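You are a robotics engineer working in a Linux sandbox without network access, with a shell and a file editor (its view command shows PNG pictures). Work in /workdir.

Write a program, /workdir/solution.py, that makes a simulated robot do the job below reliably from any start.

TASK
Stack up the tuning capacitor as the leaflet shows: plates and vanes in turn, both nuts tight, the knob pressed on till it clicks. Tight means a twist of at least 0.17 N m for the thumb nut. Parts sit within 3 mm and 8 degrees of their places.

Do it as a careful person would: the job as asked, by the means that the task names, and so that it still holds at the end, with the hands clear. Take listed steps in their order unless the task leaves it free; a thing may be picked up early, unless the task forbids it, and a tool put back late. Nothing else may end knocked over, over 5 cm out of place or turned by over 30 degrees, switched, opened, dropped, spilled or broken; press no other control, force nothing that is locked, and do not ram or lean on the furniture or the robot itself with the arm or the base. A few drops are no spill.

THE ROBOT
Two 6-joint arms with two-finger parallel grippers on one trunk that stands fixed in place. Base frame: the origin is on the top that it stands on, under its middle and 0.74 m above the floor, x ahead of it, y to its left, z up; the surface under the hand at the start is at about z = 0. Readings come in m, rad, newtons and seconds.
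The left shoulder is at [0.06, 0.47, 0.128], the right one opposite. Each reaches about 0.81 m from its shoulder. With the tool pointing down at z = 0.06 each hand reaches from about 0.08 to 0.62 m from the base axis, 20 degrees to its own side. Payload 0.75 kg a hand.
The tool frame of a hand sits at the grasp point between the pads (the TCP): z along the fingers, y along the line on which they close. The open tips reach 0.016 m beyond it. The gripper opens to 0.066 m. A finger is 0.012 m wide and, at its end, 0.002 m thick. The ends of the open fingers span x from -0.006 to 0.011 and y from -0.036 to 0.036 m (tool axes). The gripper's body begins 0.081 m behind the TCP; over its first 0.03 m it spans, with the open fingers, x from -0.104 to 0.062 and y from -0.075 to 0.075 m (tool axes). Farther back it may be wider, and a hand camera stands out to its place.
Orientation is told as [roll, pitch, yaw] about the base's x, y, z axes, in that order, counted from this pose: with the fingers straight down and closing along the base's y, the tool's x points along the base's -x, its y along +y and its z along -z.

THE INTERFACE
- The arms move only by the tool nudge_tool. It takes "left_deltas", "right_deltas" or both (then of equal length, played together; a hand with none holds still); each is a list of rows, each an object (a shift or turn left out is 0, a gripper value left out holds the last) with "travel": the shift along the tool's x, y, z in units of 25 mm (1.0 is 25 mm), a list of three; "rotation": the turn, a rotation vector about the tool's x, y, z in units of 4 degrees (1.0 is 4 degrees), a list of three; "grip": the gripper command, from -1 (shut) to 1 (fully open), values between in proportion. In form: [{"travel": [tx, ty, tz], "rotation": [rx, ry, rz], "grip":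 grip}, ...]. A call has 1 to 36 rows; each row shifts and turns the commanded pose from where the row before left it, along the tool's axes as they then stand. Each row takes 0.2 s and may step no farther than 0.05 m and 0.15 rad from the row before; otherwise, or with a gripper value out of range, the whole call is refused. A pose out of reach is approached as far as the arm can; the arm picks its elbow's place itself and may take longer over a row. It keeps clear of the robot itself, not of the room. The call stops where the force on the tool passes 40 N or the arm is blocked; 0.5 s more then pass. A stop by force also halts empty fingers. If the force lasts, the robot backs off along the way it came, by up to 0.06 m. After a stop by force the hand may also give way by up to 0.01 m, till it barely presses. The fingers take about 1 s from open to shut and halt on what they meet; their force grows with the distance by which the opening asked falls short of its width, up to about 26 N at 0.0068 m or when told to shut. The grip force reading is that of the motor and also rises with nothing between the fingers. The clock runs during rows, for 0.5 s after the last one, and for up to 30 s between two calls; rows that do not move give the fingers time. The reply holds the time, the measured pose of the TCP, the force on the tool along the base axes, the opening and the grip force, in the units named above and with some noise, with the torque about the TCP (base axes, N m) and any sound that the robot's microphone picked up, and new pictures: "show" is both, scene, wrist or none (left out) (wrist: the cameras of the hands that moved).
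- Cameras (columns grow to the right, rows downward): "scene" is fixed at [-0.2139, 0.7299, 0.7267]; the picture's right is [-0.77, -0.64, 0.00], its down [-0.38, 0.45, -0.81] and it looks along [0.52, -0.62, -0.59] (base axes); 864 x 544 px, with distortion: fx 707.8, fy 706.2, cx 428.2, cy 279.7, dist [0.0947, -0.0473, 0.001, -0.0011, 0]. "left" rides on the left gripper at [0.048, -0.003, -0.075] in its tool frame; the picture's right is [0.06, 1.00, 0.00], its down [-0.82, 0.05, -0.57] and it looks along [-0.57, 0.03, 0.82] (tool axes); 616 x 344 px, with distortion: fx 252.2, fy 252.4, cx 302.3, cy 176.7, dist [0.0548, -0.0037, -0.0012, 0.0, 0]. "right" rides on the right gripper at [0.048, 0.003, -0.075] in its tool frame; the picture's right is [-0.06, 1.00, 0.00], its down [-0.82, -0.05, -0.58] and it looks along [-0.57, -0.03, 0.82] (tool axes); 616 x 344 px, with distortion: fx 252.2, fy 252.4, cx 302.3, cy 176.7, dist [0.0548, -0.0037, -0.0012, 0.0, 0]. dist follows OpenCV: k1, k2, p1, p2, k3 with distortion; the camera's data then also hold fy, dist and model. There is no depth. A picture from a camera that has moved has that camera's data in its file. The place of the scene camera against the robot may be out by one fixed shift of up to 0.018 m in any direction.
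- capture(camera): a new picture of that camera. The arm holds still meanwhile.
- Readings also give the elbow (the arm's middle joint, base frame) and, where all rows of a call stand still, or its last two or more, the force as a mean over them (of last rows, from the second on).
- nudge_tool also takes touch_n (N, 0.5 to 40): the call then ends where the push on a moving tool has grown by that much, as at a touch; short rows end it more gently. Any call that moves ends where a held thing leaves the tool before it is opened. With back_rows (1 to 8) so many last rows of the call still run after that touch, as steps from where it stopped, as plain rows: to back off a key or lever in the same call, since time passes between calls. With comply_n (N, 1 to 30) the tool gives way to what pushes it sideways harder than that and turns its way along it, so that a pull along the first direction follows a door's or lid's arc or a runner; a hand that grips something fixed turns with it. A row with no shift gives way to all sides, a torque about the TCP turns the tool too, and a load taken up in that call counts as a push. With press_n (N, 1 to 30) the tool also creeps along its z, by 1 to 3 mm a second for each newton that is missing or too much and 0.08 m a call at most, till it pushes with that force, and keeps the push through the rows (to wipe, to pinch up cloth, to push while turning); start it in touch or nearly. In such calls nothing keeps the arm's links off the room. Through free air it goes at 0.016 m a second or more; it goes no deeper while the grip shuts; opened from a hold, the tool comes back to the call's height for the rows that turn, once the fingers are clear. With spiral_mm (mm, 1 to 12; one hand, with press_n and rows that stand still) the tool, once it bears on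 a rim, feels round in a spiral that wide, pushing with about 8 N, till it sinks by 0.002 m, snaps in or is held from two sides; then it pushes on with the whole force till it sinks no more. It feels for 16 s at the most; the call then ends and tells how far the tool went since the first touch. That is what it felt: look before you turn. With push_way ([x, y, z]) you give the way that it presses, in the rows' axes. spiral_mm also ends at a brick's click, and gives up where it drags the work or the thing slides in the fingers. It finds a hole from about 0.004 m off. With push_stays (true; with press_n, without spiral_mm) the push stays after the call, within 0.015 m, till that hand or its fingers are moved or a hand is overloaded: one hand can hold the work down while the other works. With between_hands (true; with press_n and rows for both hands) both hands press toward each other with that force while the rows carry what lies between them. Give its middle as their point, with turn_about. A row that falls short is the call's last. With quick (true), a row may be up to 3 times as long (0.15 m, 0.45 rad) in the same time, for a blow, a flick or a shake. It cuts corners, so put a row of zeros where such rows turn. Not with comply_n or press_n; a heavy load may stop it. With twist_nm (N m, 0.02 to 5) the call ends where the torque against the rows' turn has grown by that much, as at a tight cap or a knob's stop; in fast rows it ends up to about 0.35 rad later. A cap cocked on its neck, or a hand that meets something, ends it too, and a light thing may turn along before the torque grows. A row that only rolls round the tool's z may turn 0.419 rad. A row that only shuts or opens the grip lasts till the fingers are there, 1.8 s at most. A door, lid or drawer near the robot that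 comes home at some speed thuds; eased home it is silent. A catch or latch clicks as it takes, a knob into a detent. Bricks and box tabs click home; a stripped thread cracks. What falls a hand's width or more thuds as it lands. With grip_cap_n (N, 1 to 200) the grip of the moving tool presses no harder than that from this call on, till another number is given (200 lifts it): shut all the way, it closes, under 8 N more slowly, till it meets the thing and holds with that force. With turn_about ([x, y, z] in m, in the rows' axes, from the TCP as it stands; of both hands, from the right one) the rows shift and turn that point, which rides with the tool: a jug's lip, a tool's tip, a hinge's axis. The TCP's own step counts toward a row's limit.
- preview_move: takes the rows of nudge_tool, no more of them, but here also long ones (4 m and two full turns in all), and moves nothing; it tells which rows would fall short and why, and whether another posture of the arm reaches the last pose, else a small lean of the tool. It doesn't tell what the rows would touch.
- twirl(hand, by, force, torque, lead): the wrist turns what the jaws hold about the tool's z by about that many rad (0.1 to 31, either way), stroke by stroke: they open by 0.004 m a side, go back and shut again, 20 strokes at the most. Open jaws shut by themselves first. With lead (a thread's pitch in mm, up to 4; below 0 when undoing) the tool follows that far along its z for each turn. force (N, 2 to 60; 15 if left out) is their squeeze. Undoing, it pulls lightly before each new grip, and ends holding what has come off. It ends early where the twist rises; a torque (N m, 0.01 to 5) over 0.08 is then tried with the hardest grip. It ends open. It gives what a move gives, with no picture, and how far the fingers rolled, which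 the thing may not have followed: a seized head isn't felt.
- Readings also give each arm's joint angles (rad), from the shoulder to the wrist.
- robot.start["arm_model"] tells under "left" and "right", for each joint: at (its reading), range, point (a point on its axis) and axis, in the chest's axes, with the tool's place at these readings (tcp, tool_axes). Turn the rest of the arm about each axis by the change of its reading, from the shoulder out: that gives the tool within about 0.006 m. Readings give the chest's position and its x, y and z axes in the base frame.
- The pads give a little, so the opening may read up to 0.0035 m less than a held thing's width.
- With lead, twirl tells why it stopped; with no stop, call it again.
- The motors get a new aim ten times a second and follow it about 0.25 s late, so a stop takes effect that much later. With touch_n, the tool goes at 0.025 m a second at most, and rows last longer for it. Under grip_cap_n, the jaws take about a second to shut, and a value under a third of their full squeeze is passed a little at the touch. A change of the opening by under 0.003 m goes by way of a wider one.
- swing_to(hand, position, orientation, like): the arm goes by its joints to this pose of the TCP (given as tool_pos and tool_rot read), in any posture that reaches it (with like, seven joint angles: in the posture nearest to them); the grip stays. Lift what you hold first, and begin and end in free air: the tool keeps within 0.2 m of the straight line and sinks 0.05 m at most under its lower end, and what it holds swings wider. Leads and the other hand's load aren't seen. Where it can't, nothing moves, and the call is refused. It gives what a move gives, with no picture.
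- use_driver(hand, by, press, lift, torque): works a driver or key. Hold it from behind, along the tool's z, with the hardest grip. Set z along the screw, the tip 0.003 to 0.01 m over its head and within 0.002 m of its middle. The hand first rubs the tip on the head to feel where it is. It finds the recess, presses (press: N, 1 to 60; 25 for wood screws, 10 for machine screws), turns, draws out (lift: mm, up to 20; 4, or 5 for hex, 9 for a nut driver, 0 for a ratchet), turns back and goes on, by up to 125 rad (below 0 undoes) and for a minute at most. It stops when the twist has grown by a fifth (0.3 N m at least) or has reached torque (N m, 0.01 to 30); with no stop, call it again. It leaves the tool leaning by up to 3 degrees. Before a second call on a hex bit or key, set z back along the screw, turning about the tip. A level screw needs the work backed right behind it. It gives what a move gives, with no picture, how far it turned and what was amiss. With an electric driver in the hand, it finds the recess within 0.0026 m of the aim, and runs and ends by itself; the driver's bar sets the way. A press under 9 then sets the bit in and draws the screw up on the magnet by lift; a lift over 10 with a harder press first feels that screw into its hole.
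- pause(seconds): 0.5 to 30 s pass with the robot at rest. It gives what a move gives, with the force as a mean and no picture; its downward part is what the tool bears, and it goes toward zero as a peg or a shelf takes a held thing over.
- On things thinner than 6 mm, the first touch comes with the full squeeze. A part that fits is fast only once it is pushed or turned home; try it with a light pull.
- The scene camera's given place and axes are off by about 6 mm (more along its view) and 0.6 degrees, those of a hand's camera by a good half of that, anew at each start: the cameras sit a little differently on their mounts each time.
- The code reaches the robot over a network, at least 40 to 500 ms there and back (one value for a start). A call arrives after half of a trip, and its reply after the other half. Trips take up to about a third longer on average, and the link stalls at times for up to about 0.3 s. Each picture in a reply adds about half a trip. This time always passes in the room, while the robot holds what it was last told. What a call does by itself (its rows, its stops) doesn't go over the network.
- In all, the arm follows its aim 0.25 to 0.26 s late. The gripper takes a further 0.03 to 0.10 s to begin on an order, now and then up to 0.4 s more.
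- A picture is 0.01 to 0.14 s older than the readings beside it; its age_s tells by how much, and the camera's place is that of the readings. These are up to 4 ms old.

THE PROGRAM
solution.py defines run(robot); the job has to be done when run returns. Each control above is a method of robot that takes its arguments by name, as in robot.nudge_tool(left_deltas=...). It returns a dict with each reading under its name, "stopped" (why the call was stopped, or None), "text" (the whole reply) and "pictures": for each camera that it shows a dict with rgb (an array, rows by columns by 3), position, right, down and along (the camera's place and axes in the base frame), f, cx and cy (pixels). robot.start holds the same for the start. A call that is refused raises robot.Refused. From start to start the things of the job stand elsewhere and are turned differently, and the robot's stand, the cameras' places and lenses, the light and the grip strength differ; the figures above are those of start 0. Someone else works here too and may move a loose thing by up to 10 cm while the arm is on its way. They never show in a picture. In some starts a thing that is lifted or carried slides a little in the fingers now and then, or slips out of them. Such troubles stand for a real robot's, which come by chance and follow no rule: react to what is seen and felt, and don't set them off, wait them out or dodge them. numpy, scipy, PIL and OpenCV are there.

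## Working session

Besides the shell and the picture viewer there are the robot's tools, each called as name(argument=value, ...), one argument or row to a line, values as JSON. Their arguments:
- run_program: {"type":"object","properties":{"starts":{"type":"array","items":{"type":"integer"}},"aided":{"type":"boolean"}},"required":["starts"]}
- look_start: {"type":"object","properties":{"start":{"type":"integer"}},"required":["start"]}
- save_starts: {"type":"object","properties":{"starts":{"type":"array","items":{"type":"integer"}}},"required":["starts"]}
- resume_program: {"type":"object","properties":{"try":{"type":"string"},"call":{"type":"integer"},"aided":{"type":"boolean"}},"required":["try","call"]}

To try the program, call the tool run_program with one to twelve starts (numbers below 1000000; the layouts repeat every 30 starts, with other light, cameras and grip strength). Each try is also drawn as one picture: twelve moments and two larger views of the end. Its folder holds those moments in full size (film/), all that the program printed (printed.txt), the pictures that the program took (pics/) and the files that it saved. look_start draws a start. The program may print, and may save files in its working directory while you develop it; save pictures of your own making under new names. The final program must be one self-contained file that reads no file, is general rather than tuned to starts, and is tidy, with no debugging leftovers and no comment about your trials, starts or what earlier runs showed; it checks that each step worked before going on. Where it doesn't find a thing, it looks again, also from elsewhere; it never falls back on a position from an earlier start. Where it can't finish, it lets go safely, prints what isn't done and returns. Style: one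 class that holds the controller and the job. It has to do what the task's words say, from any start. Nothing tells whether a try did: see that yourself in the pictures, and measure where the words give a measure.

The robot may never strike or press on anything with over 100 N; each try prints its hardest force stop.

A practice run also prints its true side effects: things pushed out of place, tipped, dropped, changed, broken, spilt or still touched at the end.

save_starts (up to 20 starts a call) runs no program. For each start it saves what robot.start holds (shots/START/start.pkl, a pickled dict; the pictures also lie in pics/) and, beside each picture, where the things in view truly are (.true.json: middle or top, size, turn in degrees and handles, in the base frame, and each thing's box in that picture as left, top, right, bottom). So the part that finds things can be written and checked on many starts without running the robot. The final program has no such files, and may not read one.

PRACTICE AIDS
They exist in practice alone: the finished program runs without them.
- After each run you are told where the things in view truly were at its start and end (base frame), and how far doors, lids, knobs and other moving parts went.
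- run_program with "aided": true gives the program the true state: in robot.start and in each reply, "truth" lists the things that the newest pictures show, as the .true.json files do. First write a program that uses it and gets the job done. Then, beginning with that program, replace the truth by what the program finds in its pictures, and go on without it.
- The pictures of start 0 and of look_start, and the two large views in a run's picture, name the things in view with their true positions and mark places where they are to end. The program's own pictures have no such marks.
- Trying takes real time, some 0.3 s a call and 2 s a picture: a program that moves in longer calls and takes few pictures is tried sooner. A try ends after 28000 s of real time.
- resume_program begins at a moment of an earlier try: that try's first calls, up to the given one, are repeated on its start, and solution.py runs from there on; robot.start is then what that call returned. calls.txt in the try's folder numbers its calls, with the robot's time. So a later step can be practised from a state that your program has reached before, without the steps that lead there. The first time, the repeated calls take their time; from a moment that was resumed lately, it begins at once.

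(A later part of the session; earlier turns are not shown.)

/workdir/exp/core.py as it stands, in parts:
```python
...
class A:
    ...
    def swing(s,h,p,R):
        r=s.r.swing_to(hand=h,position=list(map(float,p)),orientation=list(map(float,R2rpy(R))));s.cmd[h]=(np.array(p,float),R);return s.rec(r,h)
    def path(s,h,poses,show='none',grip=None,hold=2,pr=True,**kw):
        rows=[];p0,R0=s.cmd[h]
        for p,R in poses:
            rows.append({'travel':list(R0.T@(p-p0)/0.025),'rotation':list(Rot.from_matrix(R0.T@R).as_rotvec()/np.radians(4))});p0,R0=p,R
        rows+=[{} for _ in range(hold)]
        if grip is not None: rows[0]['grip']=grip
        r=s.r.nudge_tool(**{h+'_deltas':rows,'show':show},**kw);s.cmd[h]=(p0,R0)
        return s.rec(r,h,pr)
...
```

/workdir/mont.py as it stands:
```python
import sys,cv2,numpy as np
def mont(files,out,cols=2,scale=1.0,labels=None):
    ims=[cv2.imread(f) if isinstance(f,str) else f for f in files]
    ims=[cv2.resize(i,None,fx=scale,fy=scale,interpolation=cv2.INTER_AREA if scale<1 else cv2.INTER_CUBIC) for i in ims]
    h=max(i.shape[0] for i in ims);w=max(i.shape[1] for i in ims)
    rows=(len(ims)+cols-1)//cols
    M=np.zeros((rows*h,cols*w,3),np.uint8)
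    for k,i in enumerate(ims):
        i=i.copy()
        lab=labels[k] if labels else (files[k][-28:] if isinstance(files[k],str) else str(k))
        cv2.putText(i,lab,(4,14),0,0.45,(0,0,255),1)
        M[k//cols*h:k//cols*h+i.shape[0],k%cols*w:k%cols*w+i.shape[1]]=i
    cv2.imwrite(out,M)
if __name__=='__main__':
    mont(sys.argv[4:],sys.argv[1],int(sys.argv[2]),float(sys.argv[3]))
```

run_program(
  starts=[12,22,20],
  aided=true,
)

```text
start 12: the program ran to its end; ended at 276 s after 77 calls; force stops 0; side effects: none; picture: runs/006_start12/film.png
truly, at the start (base frame, m): capacitor base middle [0.298, 0.062, 0.051], turned -91.0 degrees; notched plate middle [0.284, 0.432, 0.017], turned -46.0 degrees; notched plate middle [0.243, 0.307, 0.022], turned 169.0 degrees; notched plate middle [0.205, 0.182, 0.012], turned -2.0 degrees; notched plate middle [0.436, 0.371, 0.021], turned -92.0 degrees; ceramic end plate middle [0.378, 0.226, 0.02], turned -4.0 degrees; brass vane middle [0.426, 0.081, 0.006], turned -169.0 degrees; brass vane middle [0.416, -0.143, 0.015], turned 98.0 degrees; brass vane middle [0.124, 0.085, 0.006], turned 160.0 degrees; brass vane middle [0.318, -0.176, 0.015], turned 91.0 degrees; red collar middle [0.508, -0.283, 0.005], turned -8.0 degrees; thumb nut middle [0.089, -0.144, 0.007], turned 152.0 degrees; thumb nut middle [0.137, -0.279, 0.007], turned -32.0 degrees; fluted black knob middle [0.152, -0.045, 0.01], turned 172.0 degrees; vane board middle [0.32, -0.21, 0.005], turned -90.0 degrees; plate board middle [0.312, 0.306, 0.008], turned -94.0 degrees
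truly, at the end (base frame, m): capacitor base middle [0.258, 0.026, 0.051], turned -60.0 degrees; notched plate middle [0.284, 0.432, 0.017], turned -46.0 degrees; notched plate middle [0.243, 0.307, 0.022], turned 169.0 degrees; notched plate middle [0.205, 0.182, 0.012], turned -2.0 degrees; notched plate middle [0.436, 0.371, 0.021], turned -92.0 degrees; ceramic end plate middle [0.378, 0.226, 0.02], turned -4.0 degrees; brass vane middle [0.426, 0.081, 0.006], turned -169.0 degrees; brass vane middle [0.416, -0.143, 0.015], turned 98.0 degrees; brass vane middle [0.124, 0.085, 0.006], turned 160.0 degrees; brass vane middle [0.318, -0.176, 0.015], turned 91.0 degrees; red collar middle [0.508, -0.283, 0.005], turned -8.0 degrees; thumb nut middle [0.089, -0.144, 0.007], turned 152.0 degrees; thumb nut middle [0.137, -0.279, 0.007], turned -32.0 degrees; fluted black knob middle [0.152, -0.045, 0.01], turned 172.0 degrees; vane board middle [0.32, -0.21, 0.005], turned -90.0 degrees; blue test lead middle [0.319, -0.41, 0.003]
1  left at [0.3016 0.4179 0.2464] err [ 1.6 -2.1 -3.6] [ 0.2  0.6 -0.2] None [2.7, -0.8, 1.7] [0.01, -0.06, 0.04] 0.0661 0.1 
2  right at [ 0.3018 -0.418   0.2467] err [ 1.8  2.  -3.3] [-0.2  0.9  0.2] None [2.9, 1.1, 2.1] [0.0, 0.01, -0.05] 0.0659 0.2 
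65 lift left at [0.2868 0.064  0.0584] err [ 0.8  1.8 -4.6] [ 0.3  0.3 -0.2] None [0.56, -1.13, 1.95] [0.05, -0.04, 0.02] 0.0656 0.0 
66 lift left at [0.2866 0.0643 0.0579] err [ 0.6  2.1 -5.1] [ 0.4  0.4 -0.2] None [0.57, -0.85, 1.48] [0.1, 0.01, 0.0] 0.0656 0.0 
67 lift left at [0.2861 0.0655 0.0563] err [ 0.1  3.3 -6.7] [ 0.8  0.5 -0.1] None [-0.55, 0.78, 1.66] [-0.03, -0.11, -0.05] 0.0077 22.7 
68 lift left at [0.2861 0.0655 0.0563] err [ 0.1  3.3 -6.7] [ 0.8  0.6 -0.1] None [-0.53, 1.31, 2.48] [-0.03, -0.08, 0.0] 0.0077 22.6 
69 lift left at [0.2848 0.0676 0.0568] err [ -1.2   5.4 -18.2] [ 1.6  1.1 -0.1] None [0.03, 0.14, -11.81] [-0.2, -0.05, -0.07] 0.0078 23.1 
70 lift left at [0.2828 0.07   0.0604] err [ -3.2   7.8 -26.6] [ 2.8  1.8 -0.1] None [-0.11, 0.43, -15.26] [-0.36, -0.07, -0.11] 0.008 22.6 
71 lift left at [0.2821 0.0703 0.0673] err [ -3.9   8.1 -31.7] [ 3.5  2.2 -0.2] None [0.17, -0.64, -16.21] [-0.33, -0.06, 0.0] 0.0081 23.2 
72 lift left at [0.2814 0.0706 0.0744] err [ -4.6   8.4 -36.6] [ 4.2  2.6 -0.2] None [0.49, -1.35, -17.01] [-0.26, -0.03, -0.02] 0.0083 23.0 
73 lift left at [0.2808 0.0708 0.0825] err [ -5.2   8.6 -40.5] [ 4.8  3.  -0.2] None [0.57, -1.81, -17.51] [-0.11, -0.03, -0.01] 0.0076 22.7 
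[{'name': 'capacitor base', 'centre': [0.294, 0.068, 0.051], 'size': [0.16, 0.124, 0.102], 'yaw': -92.0, 'tilt': 0, 'foot_top_z': [0.0, 0.102]}]
74 lift left at [0.2462 0.0189 0.0998] err [ 10.2  16.7 -23.2] [4.1 1.1 1.1] None [-1.35, 13.39, -11.2] [-0.06, 0.04, 0.0] 0.0038 22.7 
[{'name': 'capacitor base', 'centre': [0.258, 0.026, 0.051], 'size': [0.16, 0.124, 0.102], 'yaw': -60.0, 'tilt': 0, 'foot_top_z': [0.0, 0.102]}]
75 lift left at [0.2346 0.0062 0.0891] err [-1.4  4.  26.1] [ 1.4  0.5 -0.2] stopped in row 7 (left hand): the held thing left the tool; the commanded pose is now the measured one [-0.7, 1.7, -2.5] [-0.07, 0.01, -0.04] 0.0 17.3 
76 lift left at [0.2349 0.0054 0.0902] err [-1.1  3.2 27.2] [ 1.3  0.4 -0.3] None [0.16, 0.43, -0.94] [0.07, 0.04, 0.01] 0.0657 0.0 
77 lift left at [0.2352 0.0049 0.1879] err [-0.8  2.7 24.9] [ 1.6  0.5 -0.2] None [-0.67, 1.8, -2.0] [-0.1, -0.05, -0.01] 0.0657 0.1

start 22: the program ran to its end; ended at 378 s after 97 calls; force stops 0; side effects: none; picture: runs/006_start22/film.png
truly, at the start (base frame, m): capacitor base middle [0.29, -0.031, 0.051], turned -93.0 degrees; notched plate middle [0.399, 0.255, 0.019], turned -11.0 degrees; notched plate middle [0.226, 0.109, 0.019], turned -11.0 degrees; notched plate middle [0.161, -0.014, 0.006], turned -104.0 degrees; notched plate middle [0.369, 0.349, 0.017], turned 161.0 degrees; ceramic end plate middle [0.133, 0.327, 0.009], turned 86.0 degrees; brass vane middle [0.223, -0.273, 0.015], turned -135.0 degrees; brass vane middle [0.391, -0.442, 0.01], turned -97.0 degrees; brass vane middle [0.122, -0.346, 0.006], turned 11.0 degrees; brass vane middle [0.367, -0.29, 0.015], turned 66.0 degrees; red collar middle [0.364, -0.145, 0.005], turned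 129.0 degrees; thumb nut middle [0.153, -0.157, 0.007], turned 153.0 degrees; thumb nut middle [0.433, -0.117, 0.007], turned -110.0 degrees; fluted black knob middle [0.293, -0.183, 0.017], turned -82.0 degrees; vane board middle [0.32, -0.31, 0.005], turned -90.0 degrees; plate board middle [0.3, 0.227, 0.008], turned -86.0 degrees
truly, at the end (base frame, m): capacitor base middle [0.253, -0.018, 0.051], turned -99.0 degrees; notched plate middle [0.399, 0.255, 0.019], turned -11.0 degrees; notched plate middle [0.227, 0.118, 0.021], turned -14.0 degrees; notched plate middle [0.161, -0.014, 0.006], turned -104.0 degrees; notched plate middle [0.369, 0.349, 0.017], turned 161.0 degrees; ceramic end plate middle [0.133, 0.327, 0.009], turned 86.0 degrees; brass vane middle [0.223, -0.273, 0.015], turned -135.0 degrees; brass vane middle [0.391, -0.442, 0.01], turned -97.0 degrees; brass vane middle [0.122, -0.346, 0.006], turned 11.0 degrees; brass vane middle [0.367, -0.29, 0.015], turned 66.0 degrees; red collar middle [0.364, -0.145, 0.005], turned 129.0 degrees; thumb nut middle [0.153, -0.157, 0.007], turned 153.0 degrees; thumb nut middle [0.433, -0.117, 0.007], turned -110.0 degrees; fluted black knob middle [0.293, -0.183, 0.017], turned -82.0 degrees; yellow test lead middle [0.32, 0.42, 0.003]; plate board middle [0.3, 0.227, 0.008], turned -86.0 degrees
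1  left at [0.3011 0.4183 0.2463] err [ 1.1 -1.7 -3.7] [0.1 1.  0.1] None [2.7, -0.9, 2.3] [0.0, 0.05, 0.03] 0.066 0.1 
2  right at [ 0.3012 -0.4183  0.2463] err [ 1.2  1.7 -3.7] [-0.1  1.1 -0.2] None [2.6, 1.0, 2.0] [0.04, 0.03, -0.03] 0.0659 0.2 
85 lift right at [ 0.2782 -0.0337  0.059 ] err [ 0.2 -3.3 -4. ] [-0.6  0.5 -0.1] None [0.27, 0.63, 1.61] [-0.05, -0.03, 0.06] 0.0661 0.1 
86 lift right at [ 0.278  -0.0338  0.0585] err [-0.  -3.4 -4.5] [-0.7  0.7 -0.1] None [0.45, 0.18, 1.37] [-0.09, 0.0, 0.04] 0.0661 0.0 
87 lift right at [ 0.2777 -0.0328  0.0568] err [-0.3 -2.4 -6.2] [-0.4  0.3 -0.3] None [0.44, 0.07, 1.52] [0.27, -0.13, -0.14] 0.0081 33.1 
88 lift right at [ 0.2777 -0.0328  0.0568] err [-0.3 -2.4 -6.2] [-0.4  0.3 -0.3] None [0.68, 0.83, 1.72] [0.29, -0.11, -0.13] 0.0081 32.8 
89 lift right at [ 0.276  -0.0357  0.0572] err [ -2.   -5.3 -17.8] [-1.4  1.  -0.4] None [-0.17, -1.36, -11.24] [0.53, -0.18, -0.13] 0.0082 32.7 
90 lift right at [ 0.2735 -0.0398  0.0603] err [ -4.5  -9.4 -26.7] [-3.   1.8 -0.5] None [-2.16, -4.95, -17.51] [0.47, -0.02, -0.02] 0.0082 32.6 
91 lift right at [ 0.2735 -0.04    0.0667] err [ -4.5  -9.6 -32.3] [-3.4  2.1 -0.4] None [-1.5, -4.68, -18.68] [0.37, 0.06, 0.02] 0.0077 33.1 
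92 lift right at [ 0.2731 -0.0406  0.0731] err [ -4.9 -10.2 -37.9] [-4.2  2.4 -0.4] None [-0.63, -2.65, -20.1] [0.31, 0.02, -0.06] 0.0077 32.6 
93 lift right at [ 0.2729 -0.0404  0.0821] err [ -5.1 -10.  -40.9] [-4.7  2.7 -0.4] None [-0.91, -2.7, -20.31] [0.29, 0.03, 0.0] 0.0077 33.3 
[{'name': 'capacitor base', 'centre': [0.287, -0.04, 0.064], 'size': [0.16, 0.124, 0.102], 'yaw': -91.0, 'tilt': 9, 'foot_top_z': [-0.002, 0.129]}]
94 lift right at [0.2378 0.0084 0.1097] err [  9.8 -21.2 -13.3] [ -2.    0.8 -13.7] stopped in row 7 (right hand): the held thing left the tool; the commanded pose is now the measured one [1.3, 4.2, 1.3] [0.05, -0.02, 0.05] 0.0 26.1 
[{'name': 'capacitor base', 'centre': [0.258, 0.001, 0.051], 'size': [0.16, 0.124, 0.102], 'yaw': -108.0, 'tilt': 0, 'foot_top_z': [0.0, 0.102]}]
95 lift right at [0.2266 0.0176 0.0688] err [ -1.4 -12.    5.8] [  1.    0.5 -12.5] None [-2.23, 6.87, 9.84] [-0.38, -0.24, 0.04] 0.0 25.5 
96 lift right at [0.2023 0.031  0.0703] err [-25.7   1.4   7.3] [ 2.5  0.8 -8.9] None [-3.86, 16.74, 9.55] [-0.88, -0.6, 0.55] 0.0633 0.1 
97 lift right at [0.2385 0.0068 0.1418] err [ 10.5 -22.8 -21.2] [ -3.2   1.3 -13.7] None [0.26, -0.12, -2.07] [0.07, 0.05, 0.06] 0.0659 0.0

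start 20: the program ran to its end; ended at 378 s after 95 calls; force stops 1, the hardest at 44 N; side effects: none; picture: runs/006_start20/film.png
truly, at the start (base frame, m): capacitor base middle [0.213, 0.059, 0.051], turned 30.0 degrees; notched plate middle [0.256, 0.406, 0.022], turned -161.0 degrees; notched plate middle [0.249, 0.32, 0.022], turned 0.0 degrees; notched plate middle [0.286, 0.252, 0.02], turned -10.0 degrees; notched plate middle [0.375, 0.477, 0.012], turned 86.0 degrees; ceramic end plate middle [0.401, 0.279, 0.013], turned 87.0 degrees; brass vane middle [0.321, -0.117, 0.015], turned -18.0 degrees; brass vane middle [0.396, -0.248, 0.015], turned -88.0 degrees; brass vane middle [0.41, 0.074, 0.006], turned -65.0 degrees; brass vane middle [0.296, -0.27, 0.015], turned -169.0 degrees; red collar middle [0.092, -0.234, 0.005], turned -176.0 degrees; thumb nut middle [0.583, -0.204, 0.007], turned 116.0 degrees; thumb nut middle [0.192, -0.079, 0.011], turned -10.0 degrees; fluted black knob middle [0.13, -0.287, 0.01], turned 15.0 degrees; plate board middle [0.32, 0.32, 0.008], turned -90.0 degrees; vane board middle [0.303, -0.202, 0.005], turned -88.0 degrees
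truly, at the end (base frame, m): capacitor base middle [0.179, 0.0, 0.058], turned 72.0 degrees; notched plate middle [0.256, 0.406, 0.022], turned -161.0 degrees; notched plate middle [0.249, 0.32, 0.022], turned 0.0 degrees; notched plate middle [0.286, 0.252, 0.02], turned -10.0 degrees; notched plate middle [0.375, 0.477, 0.012], turned 86.0 degrees; ceramic end plate middle [0.401, 0.279, 0.013], turned 87.0 degrees; brass vane middle [0.322, -0.125, 0.015], turned -17.0 degrees; brass vane middle [0.402, -0.252, 0.015], turned -86.0 degrees; brass vane middle [0.41, 0.074, 0.006], turned -65.0 degrees; brass vane middle [0.303, -0.277, 0.015], turned -167.0 degrees; red collar middle [0.092, -0.234, 0.005], turned -176.0 degrees; thumb nut middle [0.583, -0.204, 0.007], turned 116.0 degrees; thumb nut middle [0.193, -0.089, 0.009], turned -31.0 degrees; fluted black knob middle [0.13, -0.287, 0.01], turned 15.0 degrees; vane board middle [0.307, -0.21, 0.005], turned -86.0 degrees; blue test lead middle [0.319, -0.41, 0.003]
1  left at [0.3016 0.4187 0.2459] err [ 1.6 -1.3 -4.1] [ 0.5  0.9 -0.1] None [2.8, -0.6, 2.8] [0.03, -0.05, 0.05] 0.0659 0.0 
2  right at [ 0.3011 -0.4186  0.2463] err [ 1.1  1.4 -3.7] [-0.3  1.   0. ] None [2.5, 0.6, 2.3] [-0.04, 0.07, -0.01] 0.0659 0.1 
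83 lift left at [0.2186 0.0493 0.0603] err [-0.4  0.7 -2.7] [0.4 0.4 0. ] None [0.55, -0.39, 1.66] [0.04, 0.04, -0.02] 0.066 0.1 
84 lift left at [0.2184 0.0495 0.0598] err [-0.6  0.9 -3.2] [0.5 0.4 0. ] None [0.4, -0.2, 1.64] [0.06, 0.03, -0.09] 0.066 0.0 
85 lift left at [0.2145 0.0474 0.0595] err [-4.5 -1.2 -3.5] [ 0.4  0.3 -0.5] None [-0.15, -0.49, 3.03] [-0.08, 0.22, -0.1] 0.0083 24.4 
86 lift left at [0.2145 0.0474 0.0595] err [-4.5 -1.2 -3.5] [ 0.4  0.3 -0.5] None [-0.67, -0.72, 4.16] [-0.09, 0.22, -0.08] 0.0083 24.2 
87 lift left at [0.2146 0.0502 0.0605] err [ -4.4   1.6 -14.5] [ 1.3  0.6 -0.4] None [-0.31, -0.32, -10.4] [-0.3, 0.12, -0.06] 0.0083 23.8 
88 lift left at [0.2137 0.0528 0.0646] err [ -5.3   4.2 -22.4] [ 2.6  1.1 -0.3] None [0.07, -1.88, -12.52] [-0.28, 0.15, -0.03] 0.0084 23.9 
89 lift left at [0.213  0.0544 0.0702] err [ -6.    5.8 -28.8] [ 3.5  1.5 -0.2] None [-0.25, -2.32, -13.96] [-0.26, 0.19, 0.0] 0.0084 24.0 
90 lift left at [0.213  0.0551 0.0774] err [ -6.    6.5 -33.6] [ 4.2  1.9 -0.2] None [0.51, -2.87, -14.92] [-0.18, 0.14, -0.03] 0.0079 24.4 
91 lift left at [0.2124 0.0582 0.0834] err [ -6.6   9.6 -39.6] [ 5.2  2.1 -0.1] None [-0.33, 1.02, -23.39] [-0.28, 0.0, 0.02] 0.0064 24.0 
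[{'name': 'capacitor base', 'centre': [0.213, 0.066, 0.054], 'size': [0.16, 0.124, 0.102], 'yaw': 32.0, 'tilt': 1, 'foot_top_z': [0.002, 0.106]}]
92 lift left at [ 0.1696 -0.0008  0.0961] err [  0.6  10.6 -26.9] [4.1 1.2 0.2] None [-2.05, 11.12, -17.64] [-0.13, -0.04, 0.0] 0.0065 24.2 
[{'name': 'capacitor base', 'centre': [0.17, 0.003, 0.065], 'size': [0.16, 0.124, 0.102], 'yaw': 72.0, 'tilt': 6, 'foot_top_z': [0.005, 0.125]}]
93 lift left at [ 0.1762 -0.0032  0.0884] err [ 7.2  8.2 25.4] [ 0.2 -0.3  0.7] stopped in row 14 (left hand): the force on the tool passed its limit at 44 N (the readings are from after the stop); the commanded pose is now the measured one [-1.44, 19.25, 35.87] [-0.27, -0.12, 0.05] 0.0067 24.1 
94 lift left at [ 0.1755 -0.0035  0.0884] err [ 6.5  7.9 25.4] [ 0.2 -0.4  0.5] None [0.96, -1.02, -0.1] [0.08, 0.03, 0.05] 0.0656 0.1 
95 lift left at [ 0.1767 -0.0028  0.1807] err [ 7.7  8.6 17.7] [ 1.3 -0.   0.6] None [0.07, -0.24, -2.02] [-0.07, -0.06, 0.03] 0.0656 0.1
```

```bash
cd /workdir; ls runs
```

```text
003_start3
004_start1
005_start3
006_start12
006_start20
006_start22
```

```bash
cd /workdir
cat > src/a_geom.py <<'E'
"""Stacks up the tuning capacitor: plates and vanes in turn, end plate, collar, two thumb nuts, knob."""
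import cv2
import numpy as np
from scipy.spatial.transform import Rotation

MM = 1e-3
DEG = np.pi / 180
UP = np.array([0.0, 0.0, 1.0])
DOWN = np.diag([-1.0, 1.0, -1.0])


# ---------------------------------------------------------------- poses (4 x 4 matrices)

def pose(rot=None, pos=(0, 0, 0)):
    out = np.eye(4)
    out[:3, 3] = pos
    if rot is not None:
        out[:3, :3] = rot
    return out


def shift(x=0.0, y=0.0, z=0.0):
    return pose(None, (x, y, z))


def inv(T):
    return pose(T[:3, :3].T, -T[:3, :3].T @ T[:3, 3])


def apply(T, points):
    return np.asarray(points, float) @ T[:3, :3].T + T[:3, 3]


def turn(vector):
    return cv2.Rodrigues(np.asarray(vector, float))[0]


def turn_of(rot):
    return Rotation.from_matrix(rot[:3, :3]).as_rotvec()


def rot_y(angle):
    c, s = np.cos(angle), np.sin(angle)
    return np.array([[c, 0, s], [0, 1, 0], [-s, 0, c]])


def rot_z(angle):
    c, s = np.cos(angle), np.sin(angle)
    return np.array([[c, -s, 0], [s, c, 0], [0, 0, 1]])


def twist(v):
    return pose(turn(v[3:]), v[:3])


def twist_of(T):
    return np.r_[T[:3, 3], turn_of(T)]


def flat(x, y, yaw, z=0.0):
    return pose(rot_z(yaw), (x, y, z))


def yaw_of(T):
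    return np.arctan2(T[1, 0] - T[0, 1], T[0, 0] + T[1, 1])


def tilt_of(T):
    return np.arccos(np.clip(T[2, 2], -1, 1))


def wrap(angle):
    return (angle + np.pi) % (2 * np.pi) - np.pi


def norm(v):
    return float(np.linalg.norm(v))


def unit(v):
    return np.asarray(v, float) / max(norm(v), 1e-12)


def align(a, b):
    """The smallest rotation that takes direction a to direction b."""
    axis = np.cross(a, b)
    return turn(unit(axis) * np.arctan2(norm(axis), np.dot(a, b)))

E
cat > src/b_shape.py <<'E'

# ---------------------------------------------------------------- edge models of the parts

def line(a, b, n):
    a, b = np.array(a, float), np.array(b, float)
    return a + ((np.arange(n) + 0.5) / n)[:, None] * (b - a), np.tile(unit(b - a), (n, 1))


def arc(centre, radius, n, a0=0.0, a1=2 * np.pi):
    a = a0 + (a1 - a0) * (np.arange(n) + 0.5) / n
    return centre + radius * np.c_[np.cos(a), np.sin(a)], np.sign(a1 - a0) * np.c_[-np.sin(a), np.cos(a)]


def rectangle(x0, x1, y0, y1, n, m):
    return [line((x0, y0), (x1, y0), n), line((x1, y0), (x1, y1), m),
            line((x1, y1), (x0, y1), n), line((x0, y1), (x0, y0), m)]


def within(x0, x1, y0, y1):
    return lambda x, y: np.minimum(np.minimum(x - x0, x1 - x), np.minimum(y - y0, y1 - y))


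class Shape:
    """Edges of a body made of slabs and upright rods; built in mm, asked in m."""

    def __init__(self):
        self.edges = np.zeros((0, 10))
        self.slabs = []
        self.rods = []

    def rim(self, curves, z, facing=0):
        for points, tangents in curves:
            zero = np.zeros(len(points))
            self.edges = np.vstack([self.edges, np.c_[points, zero + z, tangents, zero, tangents[:, 1],
                                                      -tangents[:, 0], zero, zero + facing]])

    def upright(self, x, y, z0, z1, n):
        points = line((x, y, z0), (x, y, z1), n)
        self.edges = np.vstack([self.edges, np.c_[points[0], points[1], np.zeros((n, 4))]])

    def slab(self, curves, z0, z1, inside):
        self.rim(curves, z1, 1)
        self.rim(curves, z0, -1)
        self.slabs.append((z0, z1, inside))

    def rod(self, centre, radius, z0, z1, n, m):
        if n:
            self.rim([arc(centre, radius, n)], z1, 1)
            self.rim([arc(centre, radius, n)], z0, -1)
        self.rods.append((*centre, radius, z0, z1, m))

    def outline(self, eye):
        """Edge points, their tangents, and which of them can be seen from eye."""
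        e = eye / MM
        to_eye = e - self.edges[:, :3]
        facing = self.edges[:, 9]
        seen = [((self.edges[:, 6:9] * to_eye).sum(1) > 0) | (facing * to_eye[:, 2] > 0) | (facing == 0)]
        points, tangents = [self.edges[:, :3]], [self.edges[:, 3:6]]
        for x, y, radius, z0, z1, m in self.rods:
            distance = max(np.hypot(e[0] - x, e[1] - y), 1e-6)
            for side in (-1, 1):
                a = np.arctan2(e[1] - y, e[0] - x) + side * np.arccos(min(1, radius / distance))
                foot = (x + radius * np.cos(a), y + radius * np.sin(a))
                p, t = line((*foot, z0), (*foot, z1), m)
                points.append(p)
                tangents.append(t)
                seen.append(np.full(m, distance > radius))
        points = np.vstack(points) * MM
        return points, np.vstack(tangents), np.concatenate(seen) & ~self.hides(points, eye)

    def hides(self, points, eye, margin=-0.05):
        """Which points the body covers from eye, when it is grown by margin (mm)."""
        p = points / MM
        d = eye / MM - p
        d[np.abs(d[:, 2]) < 1e-6, 2] = 1e-6
        hidden = np.zeros(len(p), bool)
        for z0, z1, inside in self.slabs:
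            for z in (z0 + 0.1, (z0 + z1) / 2, z1 - 0.1):
                t = (z - p[:, 2]) / d[:, 2]
                hidden |= (t > 0) & (t < 1) & (inside(p[:, 0] + t * d[:, 0], p[:, 1] + t * d[:, 1]) > -margin)
        for x, y, radius, z0, z1, _ in self.rods:
            ta, tb = (z0 + 0.1 - p[:, 2]) / d[:, 2], (z1 - 0.1 - p[:, 2]) / d[:, 2]
            low, high = np.maximum(np.minimum(ta, tb), 0), np.minimum(np.maximum(ta, tb), 1)
            o = p[:, :2] - (x, y)
            t = np.clip(-(o * d[:, :2]).sum(1) / ((d[:, :2] ** 2).sum(1) + 1e-9), low, high)
            hidden |= (high > low) & (np.hypot(*(o + t[:, None] * d[:, :2]).T) < radius + margin)
        return hidden

E
cat > src/c_view.py <<'E'

# ---------------------------------------------------------------- pictures and fitting of edge models

class Fit:
    """A fitted pose in the camera's frame, the share of its edges that were found, and their number."""

    def __init__(self, T, score, count, information=None):
        self.T, self.score, self.count, self.information = T, score, count, information


class View:
    """One picture with its camera's data."""

    def __init__(self, picture):
        self.rgb = np.ascontiguousarray(picture['rgb'], np.uint8)
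        self.image = self.rgb.astype(np.float32)
        self.f = np.array([picture['f'], picture.get('fy', picture['f'])], float)
        self.c = np.array([picture['cx'], picture['cy']], float)
        self.k = np.array(picture.get('dist', np.zeros(5)), float)
        u, _, vt = np.linalg.svd(np.array([picture['right'], picture['down'], picture['along']], float).T)
        self.T = pose(u @ vt, picture['position'])
        self.clear = np.zeros(self.rgb.shape[:2], np.uint8)
        self.clear[4:-3, 3:-3] = 1
        self.responses = None

    def project(self, points):
        z = np.maximum(points[..., 2], 1e-3)
        x, y = points[..., 0] / z, points[..., 1] / z
        r = np.minimum(x * x + y * y, 2.5)
        k1, k2, p1, p2, k3 = self.k
        g = 1 + r * (k1 + r * (k2 + r * k3))
        return np.stack([x * g + 2 * p1 * x * y + p2 * (r + 2 * x * x),
                         y * g + p1 * (r + 2 * y * y) + 2 * p2 * x * y], -1) * self.f + self.c

    def ray(self, pixel):
        K = np.array([[self.f[0], 0, self.c[0]], [0, self.f[1], self.c[1]], [0, 0, 1]])
        return np.r_[cv2.undistortPoints(np.array(pixel, float).reshape(1, 1, 2), K, self.k).ravel(), 1]

    def shows(self, pixels):
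        h, w = self.clear.shape
        p = np.clip(np.rint(pixels), 0, (w - 1, h - 1)).astype(int)
        return self.clear[p[..., 1], p[..., 0]] > 0

    def seen_edges(self, shape, T, covers=()):
        """The edge points of shape at T that nothing hides, with their pixels and normals."""
        points, tangents, seen = shape.outline(inv(T)[:3, 3])
        placed = apply(T, points)
        for other, where in covers:
            back = inv(where)
            seen &= ~other.hides(apply(back, placed), back[:3, 3], 0.6)
        pixels = self.project(placed)
        seen &= self.shows(pixels) & (placed[:, 2] > 0.02)
        along = self.project(placed + tangents @ T[:3, :3].T * 1e-4) - pixels
        along /= np.linalg.norm(along, axis=1)[:, None] + 1e-9
        return seen, points[seen], pixels[seen], np.c_[along[seen, 1], -along[seen, 0]]

    def find_edges(self, pixels, normals, reach, spread):
        """Distance along each normal to the likeliest edge, and that edge's contrast (0: none)."""
        s = np.arange(-reach - 1, reach + 1.01, 0.5)
        profiles = []
        for side in (-1, 0, 1):
            grid = pixels[:, None] + normals[:, None] * s[None, :, None] + side * (normals[:, ::-1] * (1, -1))[:, None]
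            grid = grid.astype(np.float32)
            profiles.append(cv2.remap(self.image, grid[..., 0], grid[..., 1], cv2.INTER_CUBIC,
                                      borderMode=cv2.BORDER_REPLICATE))
        mean = sum(profiles) / 3
        across = contrast(mean[:, 2:] - mean[:, :-2])
        sideways = contrast(profiles[2] - profiles[0])[:, 2:-2] / 2
        a, b, c = across[:, :-2], across[:, 1:-1], across[:, 2:]
        s = s[2:-2]
        merit = ((b >= a) & (b > c) & (b > 3) & (sideways < 0.6 * b)) * np.sqrt(b) * np.exp(-0.5 * (s / spread) ** 2)
        i = merit.argmax(1)
        k = np.arange(len(pixels))
        a, b, c = a[k, i], b[k, i], c[k, i]
        offset = s[i] + np.clip(0.25 * (a - c) / np.minimum(a - 2 * b + c, -1e-6), -0.3, 0.3)
        return offset, b * (merit[k, i] > 0)

    def fit(self, shape, T, sigma, reaches=(4, 3, 2, 2, 1.5), covers=(), prior=None):
        """Fits the pose T (camera frame); sigma tells how far it may stray from prior, in the body's axes."""
        prior = T if prior is None else prior
        stiffness = np.diag(1 / np.asarray(sigma, float) ** 2)
        information = stiffness
        for reach in reaches:
            _, points, pixels, normals = self.seen_edges(shape, T, covers)
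            if len(points) < 8:
                return Fit(T, 0.0, 0, stiffness)
            offset, strength = self.find_edges(pixels, normals, np.ceil(reach), 0.6 * reach)
            steps = np.array([self.project(apply(T @ twist(d), points)) for d in np.eye(6) * 1e-5])
            J = ((steps - pixels) * normals).sum(2).T / 1e-5
            stray = twist_of(inv(prior) @ T)
            x = np.zeros(6)
            for scale in (0.6 * reach, 0.35 * reach, 0.25 * reach):
                w = np.minimum(strength / 15, 1) / (1 + ((offset - J @ x) / scale) ** 2) ** 2 / (0.4 + scale) ** 2
                information = J.T @ (w[:, None] * J) + stiffness
                x = np.linalg.solve(information, J.T @ (w * offset) - stiffness @ stray)
            T = T @ twist(x)
        _, points, pixels, normals = self.seen_edges(shape, T, covers)
        if len(points) < 8:
            return Fit(T, 0.0, 0, stiffness)
        offset, strength = self.find_edges(pixels, normals, 2, 1)
        score = np.mean(np.minimum(strength / 8, 1) * np.exp(-0.5 * (offset / 0.7) ** 2))
        return Fit(T, float(score), len(points), information)

    def edge_responses(self):
        """For eight directions: how well each pixel lies on an edge with that normal."""
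        if self.responses is None:
            smooth = cv2.GaussianBlur(self.image, (0, 0), 0.8)
            gx, gy = (cv2.Sobel(smooth, cv2.CV_32F, *d, scale=1 / 8) for d in ((1, 0), (0, 1)))
            strengths = [contrast(gx * np.float32(np.cos(a)) + gy * np.float32(np.sin(a)))
                         for a in np.arange(8) * np.pi / 8]
            peak = np.max(strengths, 0)
            crest = peak / (cv2.dilate(peak, np.ones((3, 3))) + 1e-3)
            weight = peak ** 2 / (peak ** 2 + 25) * crest ** 2
            maps = [cv2.GaussianBlur(weight * (s / (peak + 1e-3)) ** 8, (0, 0), 1.2) for s in strengths]
            maps = np.array([np.minimum(2 * m, 1) for m in maps])
            self.responses = np.where(self.clear > 0, maps - 0.5 * maps.mean(0), 0.15).astype(np.float32)
        return self.responses

    def search(self, shape, guesses, span, keep=4, covers=()):
        """Slides each guessed pose up to span pixels over the picture; gives the best ones, moved there."""
        span = int(np.ceil(span))
        padded = np.pad(self.edge_responses(), ((0, 0), (span, span), (span, span)), constant_values=0.15)
        windows = np.lib.stride_tricks.sliding_window_view(padded, (2 * span + 1, 2 * span + 1), (1, 2))
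        found = []
        for T in guesses:
            _, points, pixels, normals = self.seen_edges(shape, T, covers)
            if len(points) < 12:
                continue
            thin = slice(None, None, 1 + len(points) // 200)
            p = np.rint(pixels[thin]).astype(int)
            bins = np.rint(np.arctan2(normals[thin, 1], normals[thin, 0]) / np.pi * 8).astype(int) % 8
            scores = windows[bins, p[:, 1], p[:, 0]].mean(0)
            row, column = np.unravel_index(scores.argmax(), scores.shape)
            middle = apply(T, points).mean(0)
            moved = self.ray(self.project(middle) + (column - span, row - span))
            found.append((scores[row, column], pose(align(unit(middle), unit(moved))) @ T))
        found.sort(key=lambda item: -item[0])
        return [T for _, T in found[:keep]]


def contrast(difference):
    """Size of a colour difference, with hue counting for more than brightness."""
    grey = (difference[..., 0] + difference[..., 1] + difference[..., 2]) / 3
    hue = sum((difference[..., i] - grey) ** 2 for i in range(3))
    return np.sqrt(grey ** 2 + 2 * hue)

E
cat > dev.py <<'E'
import os; os.environ['OMP_NUM_THREADS']='1'; os.environ['OPENBLAS_NUM_THREADS']='1'
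import glob,json,pickle,sys,time
sys.path.insert(0,'/workdir')
from mont import mont
exec(compile(''.join(open(f).read() for f in sorted(glob.glob('/workdir/src/*.py'))),'SRC','exec'))
np.set_printoptions(linewidth=200,suppress=True,precision=4)
def loadpic(path):
    p=json.load(open(path+'.json'));p['rgb']=cv2.imread(path+'.png')[...,::-1].copy();return p
def load(path): return View(loadpic(path))
def runlog(d):
    """log entries with 'files' = {camera: path}"""
    L=pickle.load(open(d+'/log.pkl','rb'));F={c:sorted(f[:-4] for f in glob.glob(f'{d}/pics/*_{c}.png')) for c in('left','right','scene')}
    for c in F: F[c].sort(key=lambda f:int(os.path.basename(f).split('_')[0]))
    for r in L: r['files']={c:F[c].pop(0) for c in r.get('pictures',{}) if F[c]}
    return L
def draw(v,items,sc=3,crop=True,pad=8):
    im=cv2.resize(v.rgb[...,::-1],None,fx=sc,fy=sc,interpolation=cv2.INTER_CUBIC);A=[]
    for k,(S,T,*cov) in enumerate(items):
        _,_,uv,_=v.seen_edges(S,T,*cov);A.append(uv)
        for u in (uv+.5)*sc-.5: cv2.circle(im,tuple((u*8).round().astype(int)),7,[(255,0,255),(255,255,0),(0,0,255),(255,0,0)][k%4],-1,cv2.LINE_AA,3)
    uv=np.vstack(A) if A else []
    if crop and len(uv):
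        a=np.maximum((uv.min(0)-pad)*sc,0).astype(int);b=((uv.max(0)+pad)*sc).astype(int);im=im[a[1]:b[1],a[0]:b[0]]
    return im
def crude(v):
    if v.clear.shape[0]==344: cv2.fillPoly(v.clear,[np.array([(0,165),(232,112),(238,150),(160,344),(0,344)]),np.array([(616,165),(385,112),(378,150),(455,344),(616,344)])],0)
    return v
def joint(V,Ts,make,par,free,reaches=(3,2,2,1.5,1.5,1.5)):
    par=dict(par);Ts=list(Ts)
    for reach in reaches:
        S=make(par);Sk=[make({**par,k:par[k]+.01}) for k in free];H=np.eye(len(free))*1.;g=np.zeros(len(free));R=[]
        for i,v in enumerate(V):
            Ts[i]=T=v.fit(S,Ts[i],[.02]*3+[.3]*3,(reach,)).T
            seen,P,uv,n=v.seen_edges(S,T);off,st=v.find_edges(uv,n,np.ceil(reach),.6*reach);eye=inv(T)[:3,3]
            J=((np.array([v.project(apply(T@twist(d),P)) for d in np.eye(6)*1e-5])-uv)*n).sum(2).T/1e-5
            K=((np.array([v.project(apply(T,s.outline(eye)[0][seen])) for s in Sk])-uv)*n).sum(2).T/.01
            w=np.minimum(st/15,1)/(1+(off/(.35*reach))**2)**2/.25;A=np.linalg.inv(J.T@(w[:,None]*J)+np.eye(6)*10);B=K.T@(w[:,None]*J)
            H+=K.T@(w[:,None]*K)-B@A@B.T;g+=K.T@(w*off)-B@A@(J.T@(w*off));R.append(off[st>0])
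        x=np.linalg.solve(H,g)*1.3
        for k,d in zip(free,x): par[k]+=d
    sd=np.sqrt(np.diag(np.linalg.inv(H)))
    print(' '.join(f'{k}={par[k]:.2f}({s:.2f})' for k,s in zip(free,sd)),'mad',np.median(np.abs(np.concatenate(R))).round(3))
    return par,Ts
E
cat > exp/fit3.py <<'E'
exec(open('dev.py').read())
def base(p):
    S=Shape();b=(-p['bx'],p['bx'],p['by0'],p['by1']);c=(-p['cx'],p['cx'],p['cy0'],p['cy1'])
    S.slab(rectangle(*b,40,30),p['z0'],p['h1'],within(*b));S.slab(rectangle(*c,40,24),p['h1'],p['h2'],within(*c))
    S.rim(rectangle(-p['lx'],p['lx'],p['ly0'],p['ly1'],24,6),p['hl'])
    for s in(-1,1):
        S.rod((s*p['px'],p['py']),p['pr'],p['h2'],p['pz'],12,20)
    S.rod((0,p['sy']),p['sr'],p['sq'],p['sz'],0,12)
    a=p['sa'];S.rim(rectangle(-a,a,p['sy']-a,p['sy']+a,3,3),p['h2'],-1);S.rods.append((0,p['sy'],a,p['h2'],p['sq'],0))
    for sx in(-1,1):
        for sy in(-1,1): S.upright(sx*a,p['sy']+sy*a,p['h2']+3,p['sq']-4,10)
    return S
if __name__=='__main__':
  par=dict(bx=78,by0=-60.4,by1=60.4,z0=2,h1=12,hl=12.2,h2=19,cx=61.6,cy0=-33.85,cy1=37.6,lx=50,ly0=-57.1,ly1=-40.9,px=48,py=13.75,pr=2.9,pz=86.5,sy=-12.24,sr=3,sq=68,sz=96,sa=4)
  S=base(par);V=[];Ts=[];meta=[];t0=time.time()
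  for d in('runs/006_start12','runs/006_start22','runs/006_start20'):
    L=runlog(d);b=[t for t in [r for r in L if r['tag']=='scene'][0]['truth'] if t['name']=='capacitor base'][0];W=flat(*b['centre'][:2],b['yaw']*DEG)
    for r in L:
        if r['tag']=='base' and r['files']:
            v=crude(load(r['files'][r['hand']]));T0=inv(v.T)@W
            G=v.search(S,[T0@twist(np.array([0,0,z,a,b_,y])) for y in(-.04,0,.04) for a in(-.05,0,.05) for b_ in(-.05,0,.05) for z in(-.005,.005)],20,5)
            f=max((v.fit(S,g,[.01]*3+[.1]*3,(5,4,3,2,2,1.5)) for g in G),key=lambda f:f.score)
            V.append(v);Ts.append(f.T);meta.append((d,r,W,f.score))
  print(len(V),time.time()-t0,np.round([m[3] for m in meta],2))
  par,Ts=joint(V,Ts,base,par,['bx','by0','by1','z0','h1','hl','cx','cy0','cy1','lx','ly0','ly1','pr','pz','sy','sr','sa'],(4,3,3,2,2,1.5,1.5,1.5))
  pickle.dump((par,Ts,meta),open('tmp/base3.pkl','wb'))
E
time python3 exp/fit3.py
```

```text
52 28.738855361938477 [0.76 0.82 0.81 0.7  0.81 0.79 0.69 0.68 0.8  0.74 0.78 0.81 0.79 0.73 0.85 0.74 0.86 0.84 0.72 0.87 0.82 0.76 0.72 0.72 0.71 0.74 0.86 0.83 0.87 0.74 0.79 0.83 0.92 0.93 0.94 0.85 0.78 0.86 0.78
 0.74 0.93 0.89 0.86 0.88 0.72 0.78 0.82 0.83 0.73 0.79 0.75 0.82]
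bx=78.36(0.03) by0=-60.78(0.03) by1=60.28(0.03) z0=6.49(0.08) h1=12.31(0.03) hl=12.00(1.00) cx=61.84(0.02) cy0=-34.12(0.02) cy1=37.57(0.02) lx=50.12(1.00) ly0=-57.43(1.00) ly1=-41.13(1.00) pr=2.82(0.01) pz=86.40(0.05) sy=-12.21(0.02) sr=2.89(0.01) sa=3.93(0.01) mad 0.168
real	0m52.161s
user	0m48.037s
sys	0m2.144s
```

```bash
cd /workdir; cat > exp/fit4.py <<'E'
exec(open('dev.py').read())
def plate(p):
    S=Shape();w=p['w'];r=p['nr'];c=(0,p['ny']);a=np.arcsin((-w-c[1])/r);x=r*np.cos(a);l=p['l']
    cur=[line((-l,-w),(-x,-w),16),arc(c,r,20,np.pi-a,a),line((x,-w),(l,-w),16)]+rectangle(-l,l,-w,w,40,16)[1:]
    S.slab(cur,p['z0'],p['t'],lambda X,Y:np.minimum(within(-l,l,-w,w)(X,Y),np.hypot(X,Y-c[1])-r))
    for s in(-1,1):
        S.rod((s*p['px'],p['py']),p['br'],p['t'],p['h'],24,3);S.rim([arc((s*p['px'],p['py']),p['hr'],14)],p['h'])
    return S
def vane(p):
    S=Shape();R=p['R'];r=p['r'];e=p['e']
    S.slab([arc((0,0),R,50,-np.pi/2,np.pi/2),line((e,R),(e,r),12),line((e,-r),(e,-R),12)],p['b0'],p['b1'],lambda X,Y:np.minimum(X-e,R-np.hypot(X,Y)))
    S.rod((0,0),r,p['z0'],p['h'],32,3);a=p['a'];S.rim(rectangle(-a,a,-a,a,4,4),p['h'])
    return S
def ring(p):
    S=Shape();S.rod((0,0),p['r'],p['z0'],p['h'],40,4)
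    if p['hr']>.5: S.rim([arc((0,0),p['hr'],14)],p['h'])
    return S
def endplate(p):
    S=Shape();b=(-60,60,-p['w'],p['w']);S.slab(rectangle(*b,40,18),p['z0'],p['t'],within(*b))
    for c,r in(((-p['px'],p['py']),p['hr']),((p['px'],p['py']),p['hr']),((0,p['sy']),p['sr'])): S.rim([arc(c,r,12)],p['t'])
    return S
J={'notched plate':(plate,dict(l=58,w=22.5,nr=16,ny=-22.6,z0=2.7,t=4.2,px=48.5,py=.5,br=8,h=12,hr=3.35),['w','nr','ny','z0','t','px','py','br','hr'],(0,0,.006)),
'brass vane':(vane,dict(R=40,r=12,e=0,b0=8.5,b1=10,h=12,a=4.3,z0=0),['r','e','b0','b1','a','z0'],(.014,0,.006)),
'ceramic end plate':(endplate,dict(w=27,z0=0,t=8,px=49,py=14,hr=3.4,sy=-12,sr=3.4),['w','z0','px','py','hr','sy','sr'],(0,0,.004)),
'thumb nut':(ring,dict(r=12.5,z0=0,h=13,hr=3),['z0','hr'],(0,0,.0065)),
'red collar':(ring,dict(r=9,z0=0,h=10,hr=3.3),['z0','hr'],(0,0,.005)),
'fluted black knob':(ring,dict(r=19,z0=0,h=20,hr=0),['z0'],(0,0,.01))}
out=[]
for name,(make,par,free,c) in J.items():
    if name not in sys.argv[1:] : continue
    S=make(par);V=[];Ts=[];sc=[]
    for d in('runs/006_start12','runs/006_start22','runs/006_start20'):
        for r in runlog(d):
            if r['tag']==name and r['files']:
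                t=r['target'];W=flat(*t['centre'][:2],t['yaw']*DEG,t['centre'][2])@shift(*-np.array(c))
                v=crude(load(r['files'][r['hand']]));T0=inv(v.T)@W;tl=t['tilt']*DEG
                tilts=[(0,0)] if tl<.03 else [(tl*np.cos(a),tl*np.sin(a)) for a in np.arange(12)*np.pi/6]
                G=v.search(S,[T0@twist(np.array([0,0,z,a,b_,y])) for y in(-.04,0,.04) for a,b_ in tilts for z in(-.008,-.003,.003,.008)],30,5)
                f=max((v.fit(S,g,[.01]*3+[.1]*3,(5,4,3,2,2,1.5)) for g in G),key=lambda f:f.score);sc.append(f.score)
                if f.score>.45: V.append(v);Ts.append(f.T)
    print(name,np.round(sc,2))
    if not V: continue
    par,Ts=joint(V,Ts,make,par,free,(3,3,2,2,1.5,1.5,1.5))
    for i in(1,2): out.append(cv2.resize(draw(V[i],[(make(par),Ts[i])],4),None,fx=1,fy=1)[:420,:560])
if out: mont(out,f'tmp/m{len(sys.argv)}.png',4,1)
E
cat > exp/fit5.py <<'E'
exec(open('exp/fit3.py').read().split("if __name__")[0])
par,Ts,meta=pickle.load(open('tmp/base3.pkl','rb'))
V=[crude(load(m[1]['files'][m[1]['hand']])) for m in meta]
k=49/48;par={a:b*k for a,b in par.items()};par['h1']=12.3
for T in Ts: T[:3,3]*=k
mk=lambda p:base({**p,'hl':p['h1']+.2})
par,Ts=joint(V,Ts,mk,par,['bx','by0','by1','z0','h2','cx','cy0','cy1','lx','ly0','ly1','pr','pz','sy','sr','sa'],(3,2,2,1.5,1.5,1.5,1.5))
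print(par['py']);pickle.dump((par,Ts,meta),open('tmp/base4.pkl','wb'))
E
(python3 exp/fit4.py 'notched plate'; python3 exp/fit5.py) & python3 exp/fit4.py 'brass vane' 'ceramic end plate' 'thumb nut' 'red collar' 'fluted black knob'; wait
```

```text
brass vane [0.9  0.87 0.83 0.81 0.88 0.83 0.84 0.81 0.82 0.73 0.84 0.71 0.87 0.85 0.79 0.76 0.9  0.86 0.89 0.65 0.89 0.87 0.86 0.73 0.88 0.88 0.83 0.78]
r=11.89(0.01) e=-0.19(0.02) b0=9.57(0.04) b1=9.59(0.04) a=4.39(0.02) z0=0.21(0.09) mad 0.143
ceramic end plate [0.86 0.84 0.72 0.71 0.82 0.83 0.78 0.82]
w=26.95(0.04) z0=0.73(0.08) px=47.96(0.05) py=12.93(0.05) hr=3.65(0.03) sy=-13.03(0.07) sr=3.61(0.05) mad 0.084
thumb nut [0.8  0.75 0.81 0.73]
z0=0.49(0.29) hr=3.16(0.05) mad 0.157
red collar []
fluted black knob [0.74 0.58 0.59 0.64]
z0=-1.47(0.37) mad 0.265
notched plate [0.66 0.67 0.73 0.68 0.88 0.84 0.78 0.77 0.73 0.73 0.78 0.42 0.88 0.87 0.82 0.79 0.9  0.83 0.8  0.87 0.91 0.89 0.83 0.86]
w=22.17(0.02) nr=15.83(0.04) ny=-22.72(0.06) z0=3.21(0.04) t=4.29(0.03) px=48.16(0.02) py=0.45(0.02) br=7.99(0.01) hr=3.34(0.02) mad 0.166
bx=80.13(0.02) by0=-62.12(0.03) by1=61.62(0.03) z0=7.23(0.09) h2=19.51(0.02) cx=63.16(0.02) cy0=-34.89(0.02) cy1=38.36(0.02) lx=51.19(0.02) ly0=-58.65(0.02) ly1=-42.01(0.02) pr=2.87(0.01) pz=88.50(0.06) sy=-12.49(0.02) sr=2.95(0.01) sa=4.02(0.01) mad 0.149
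14.036458333333332
```

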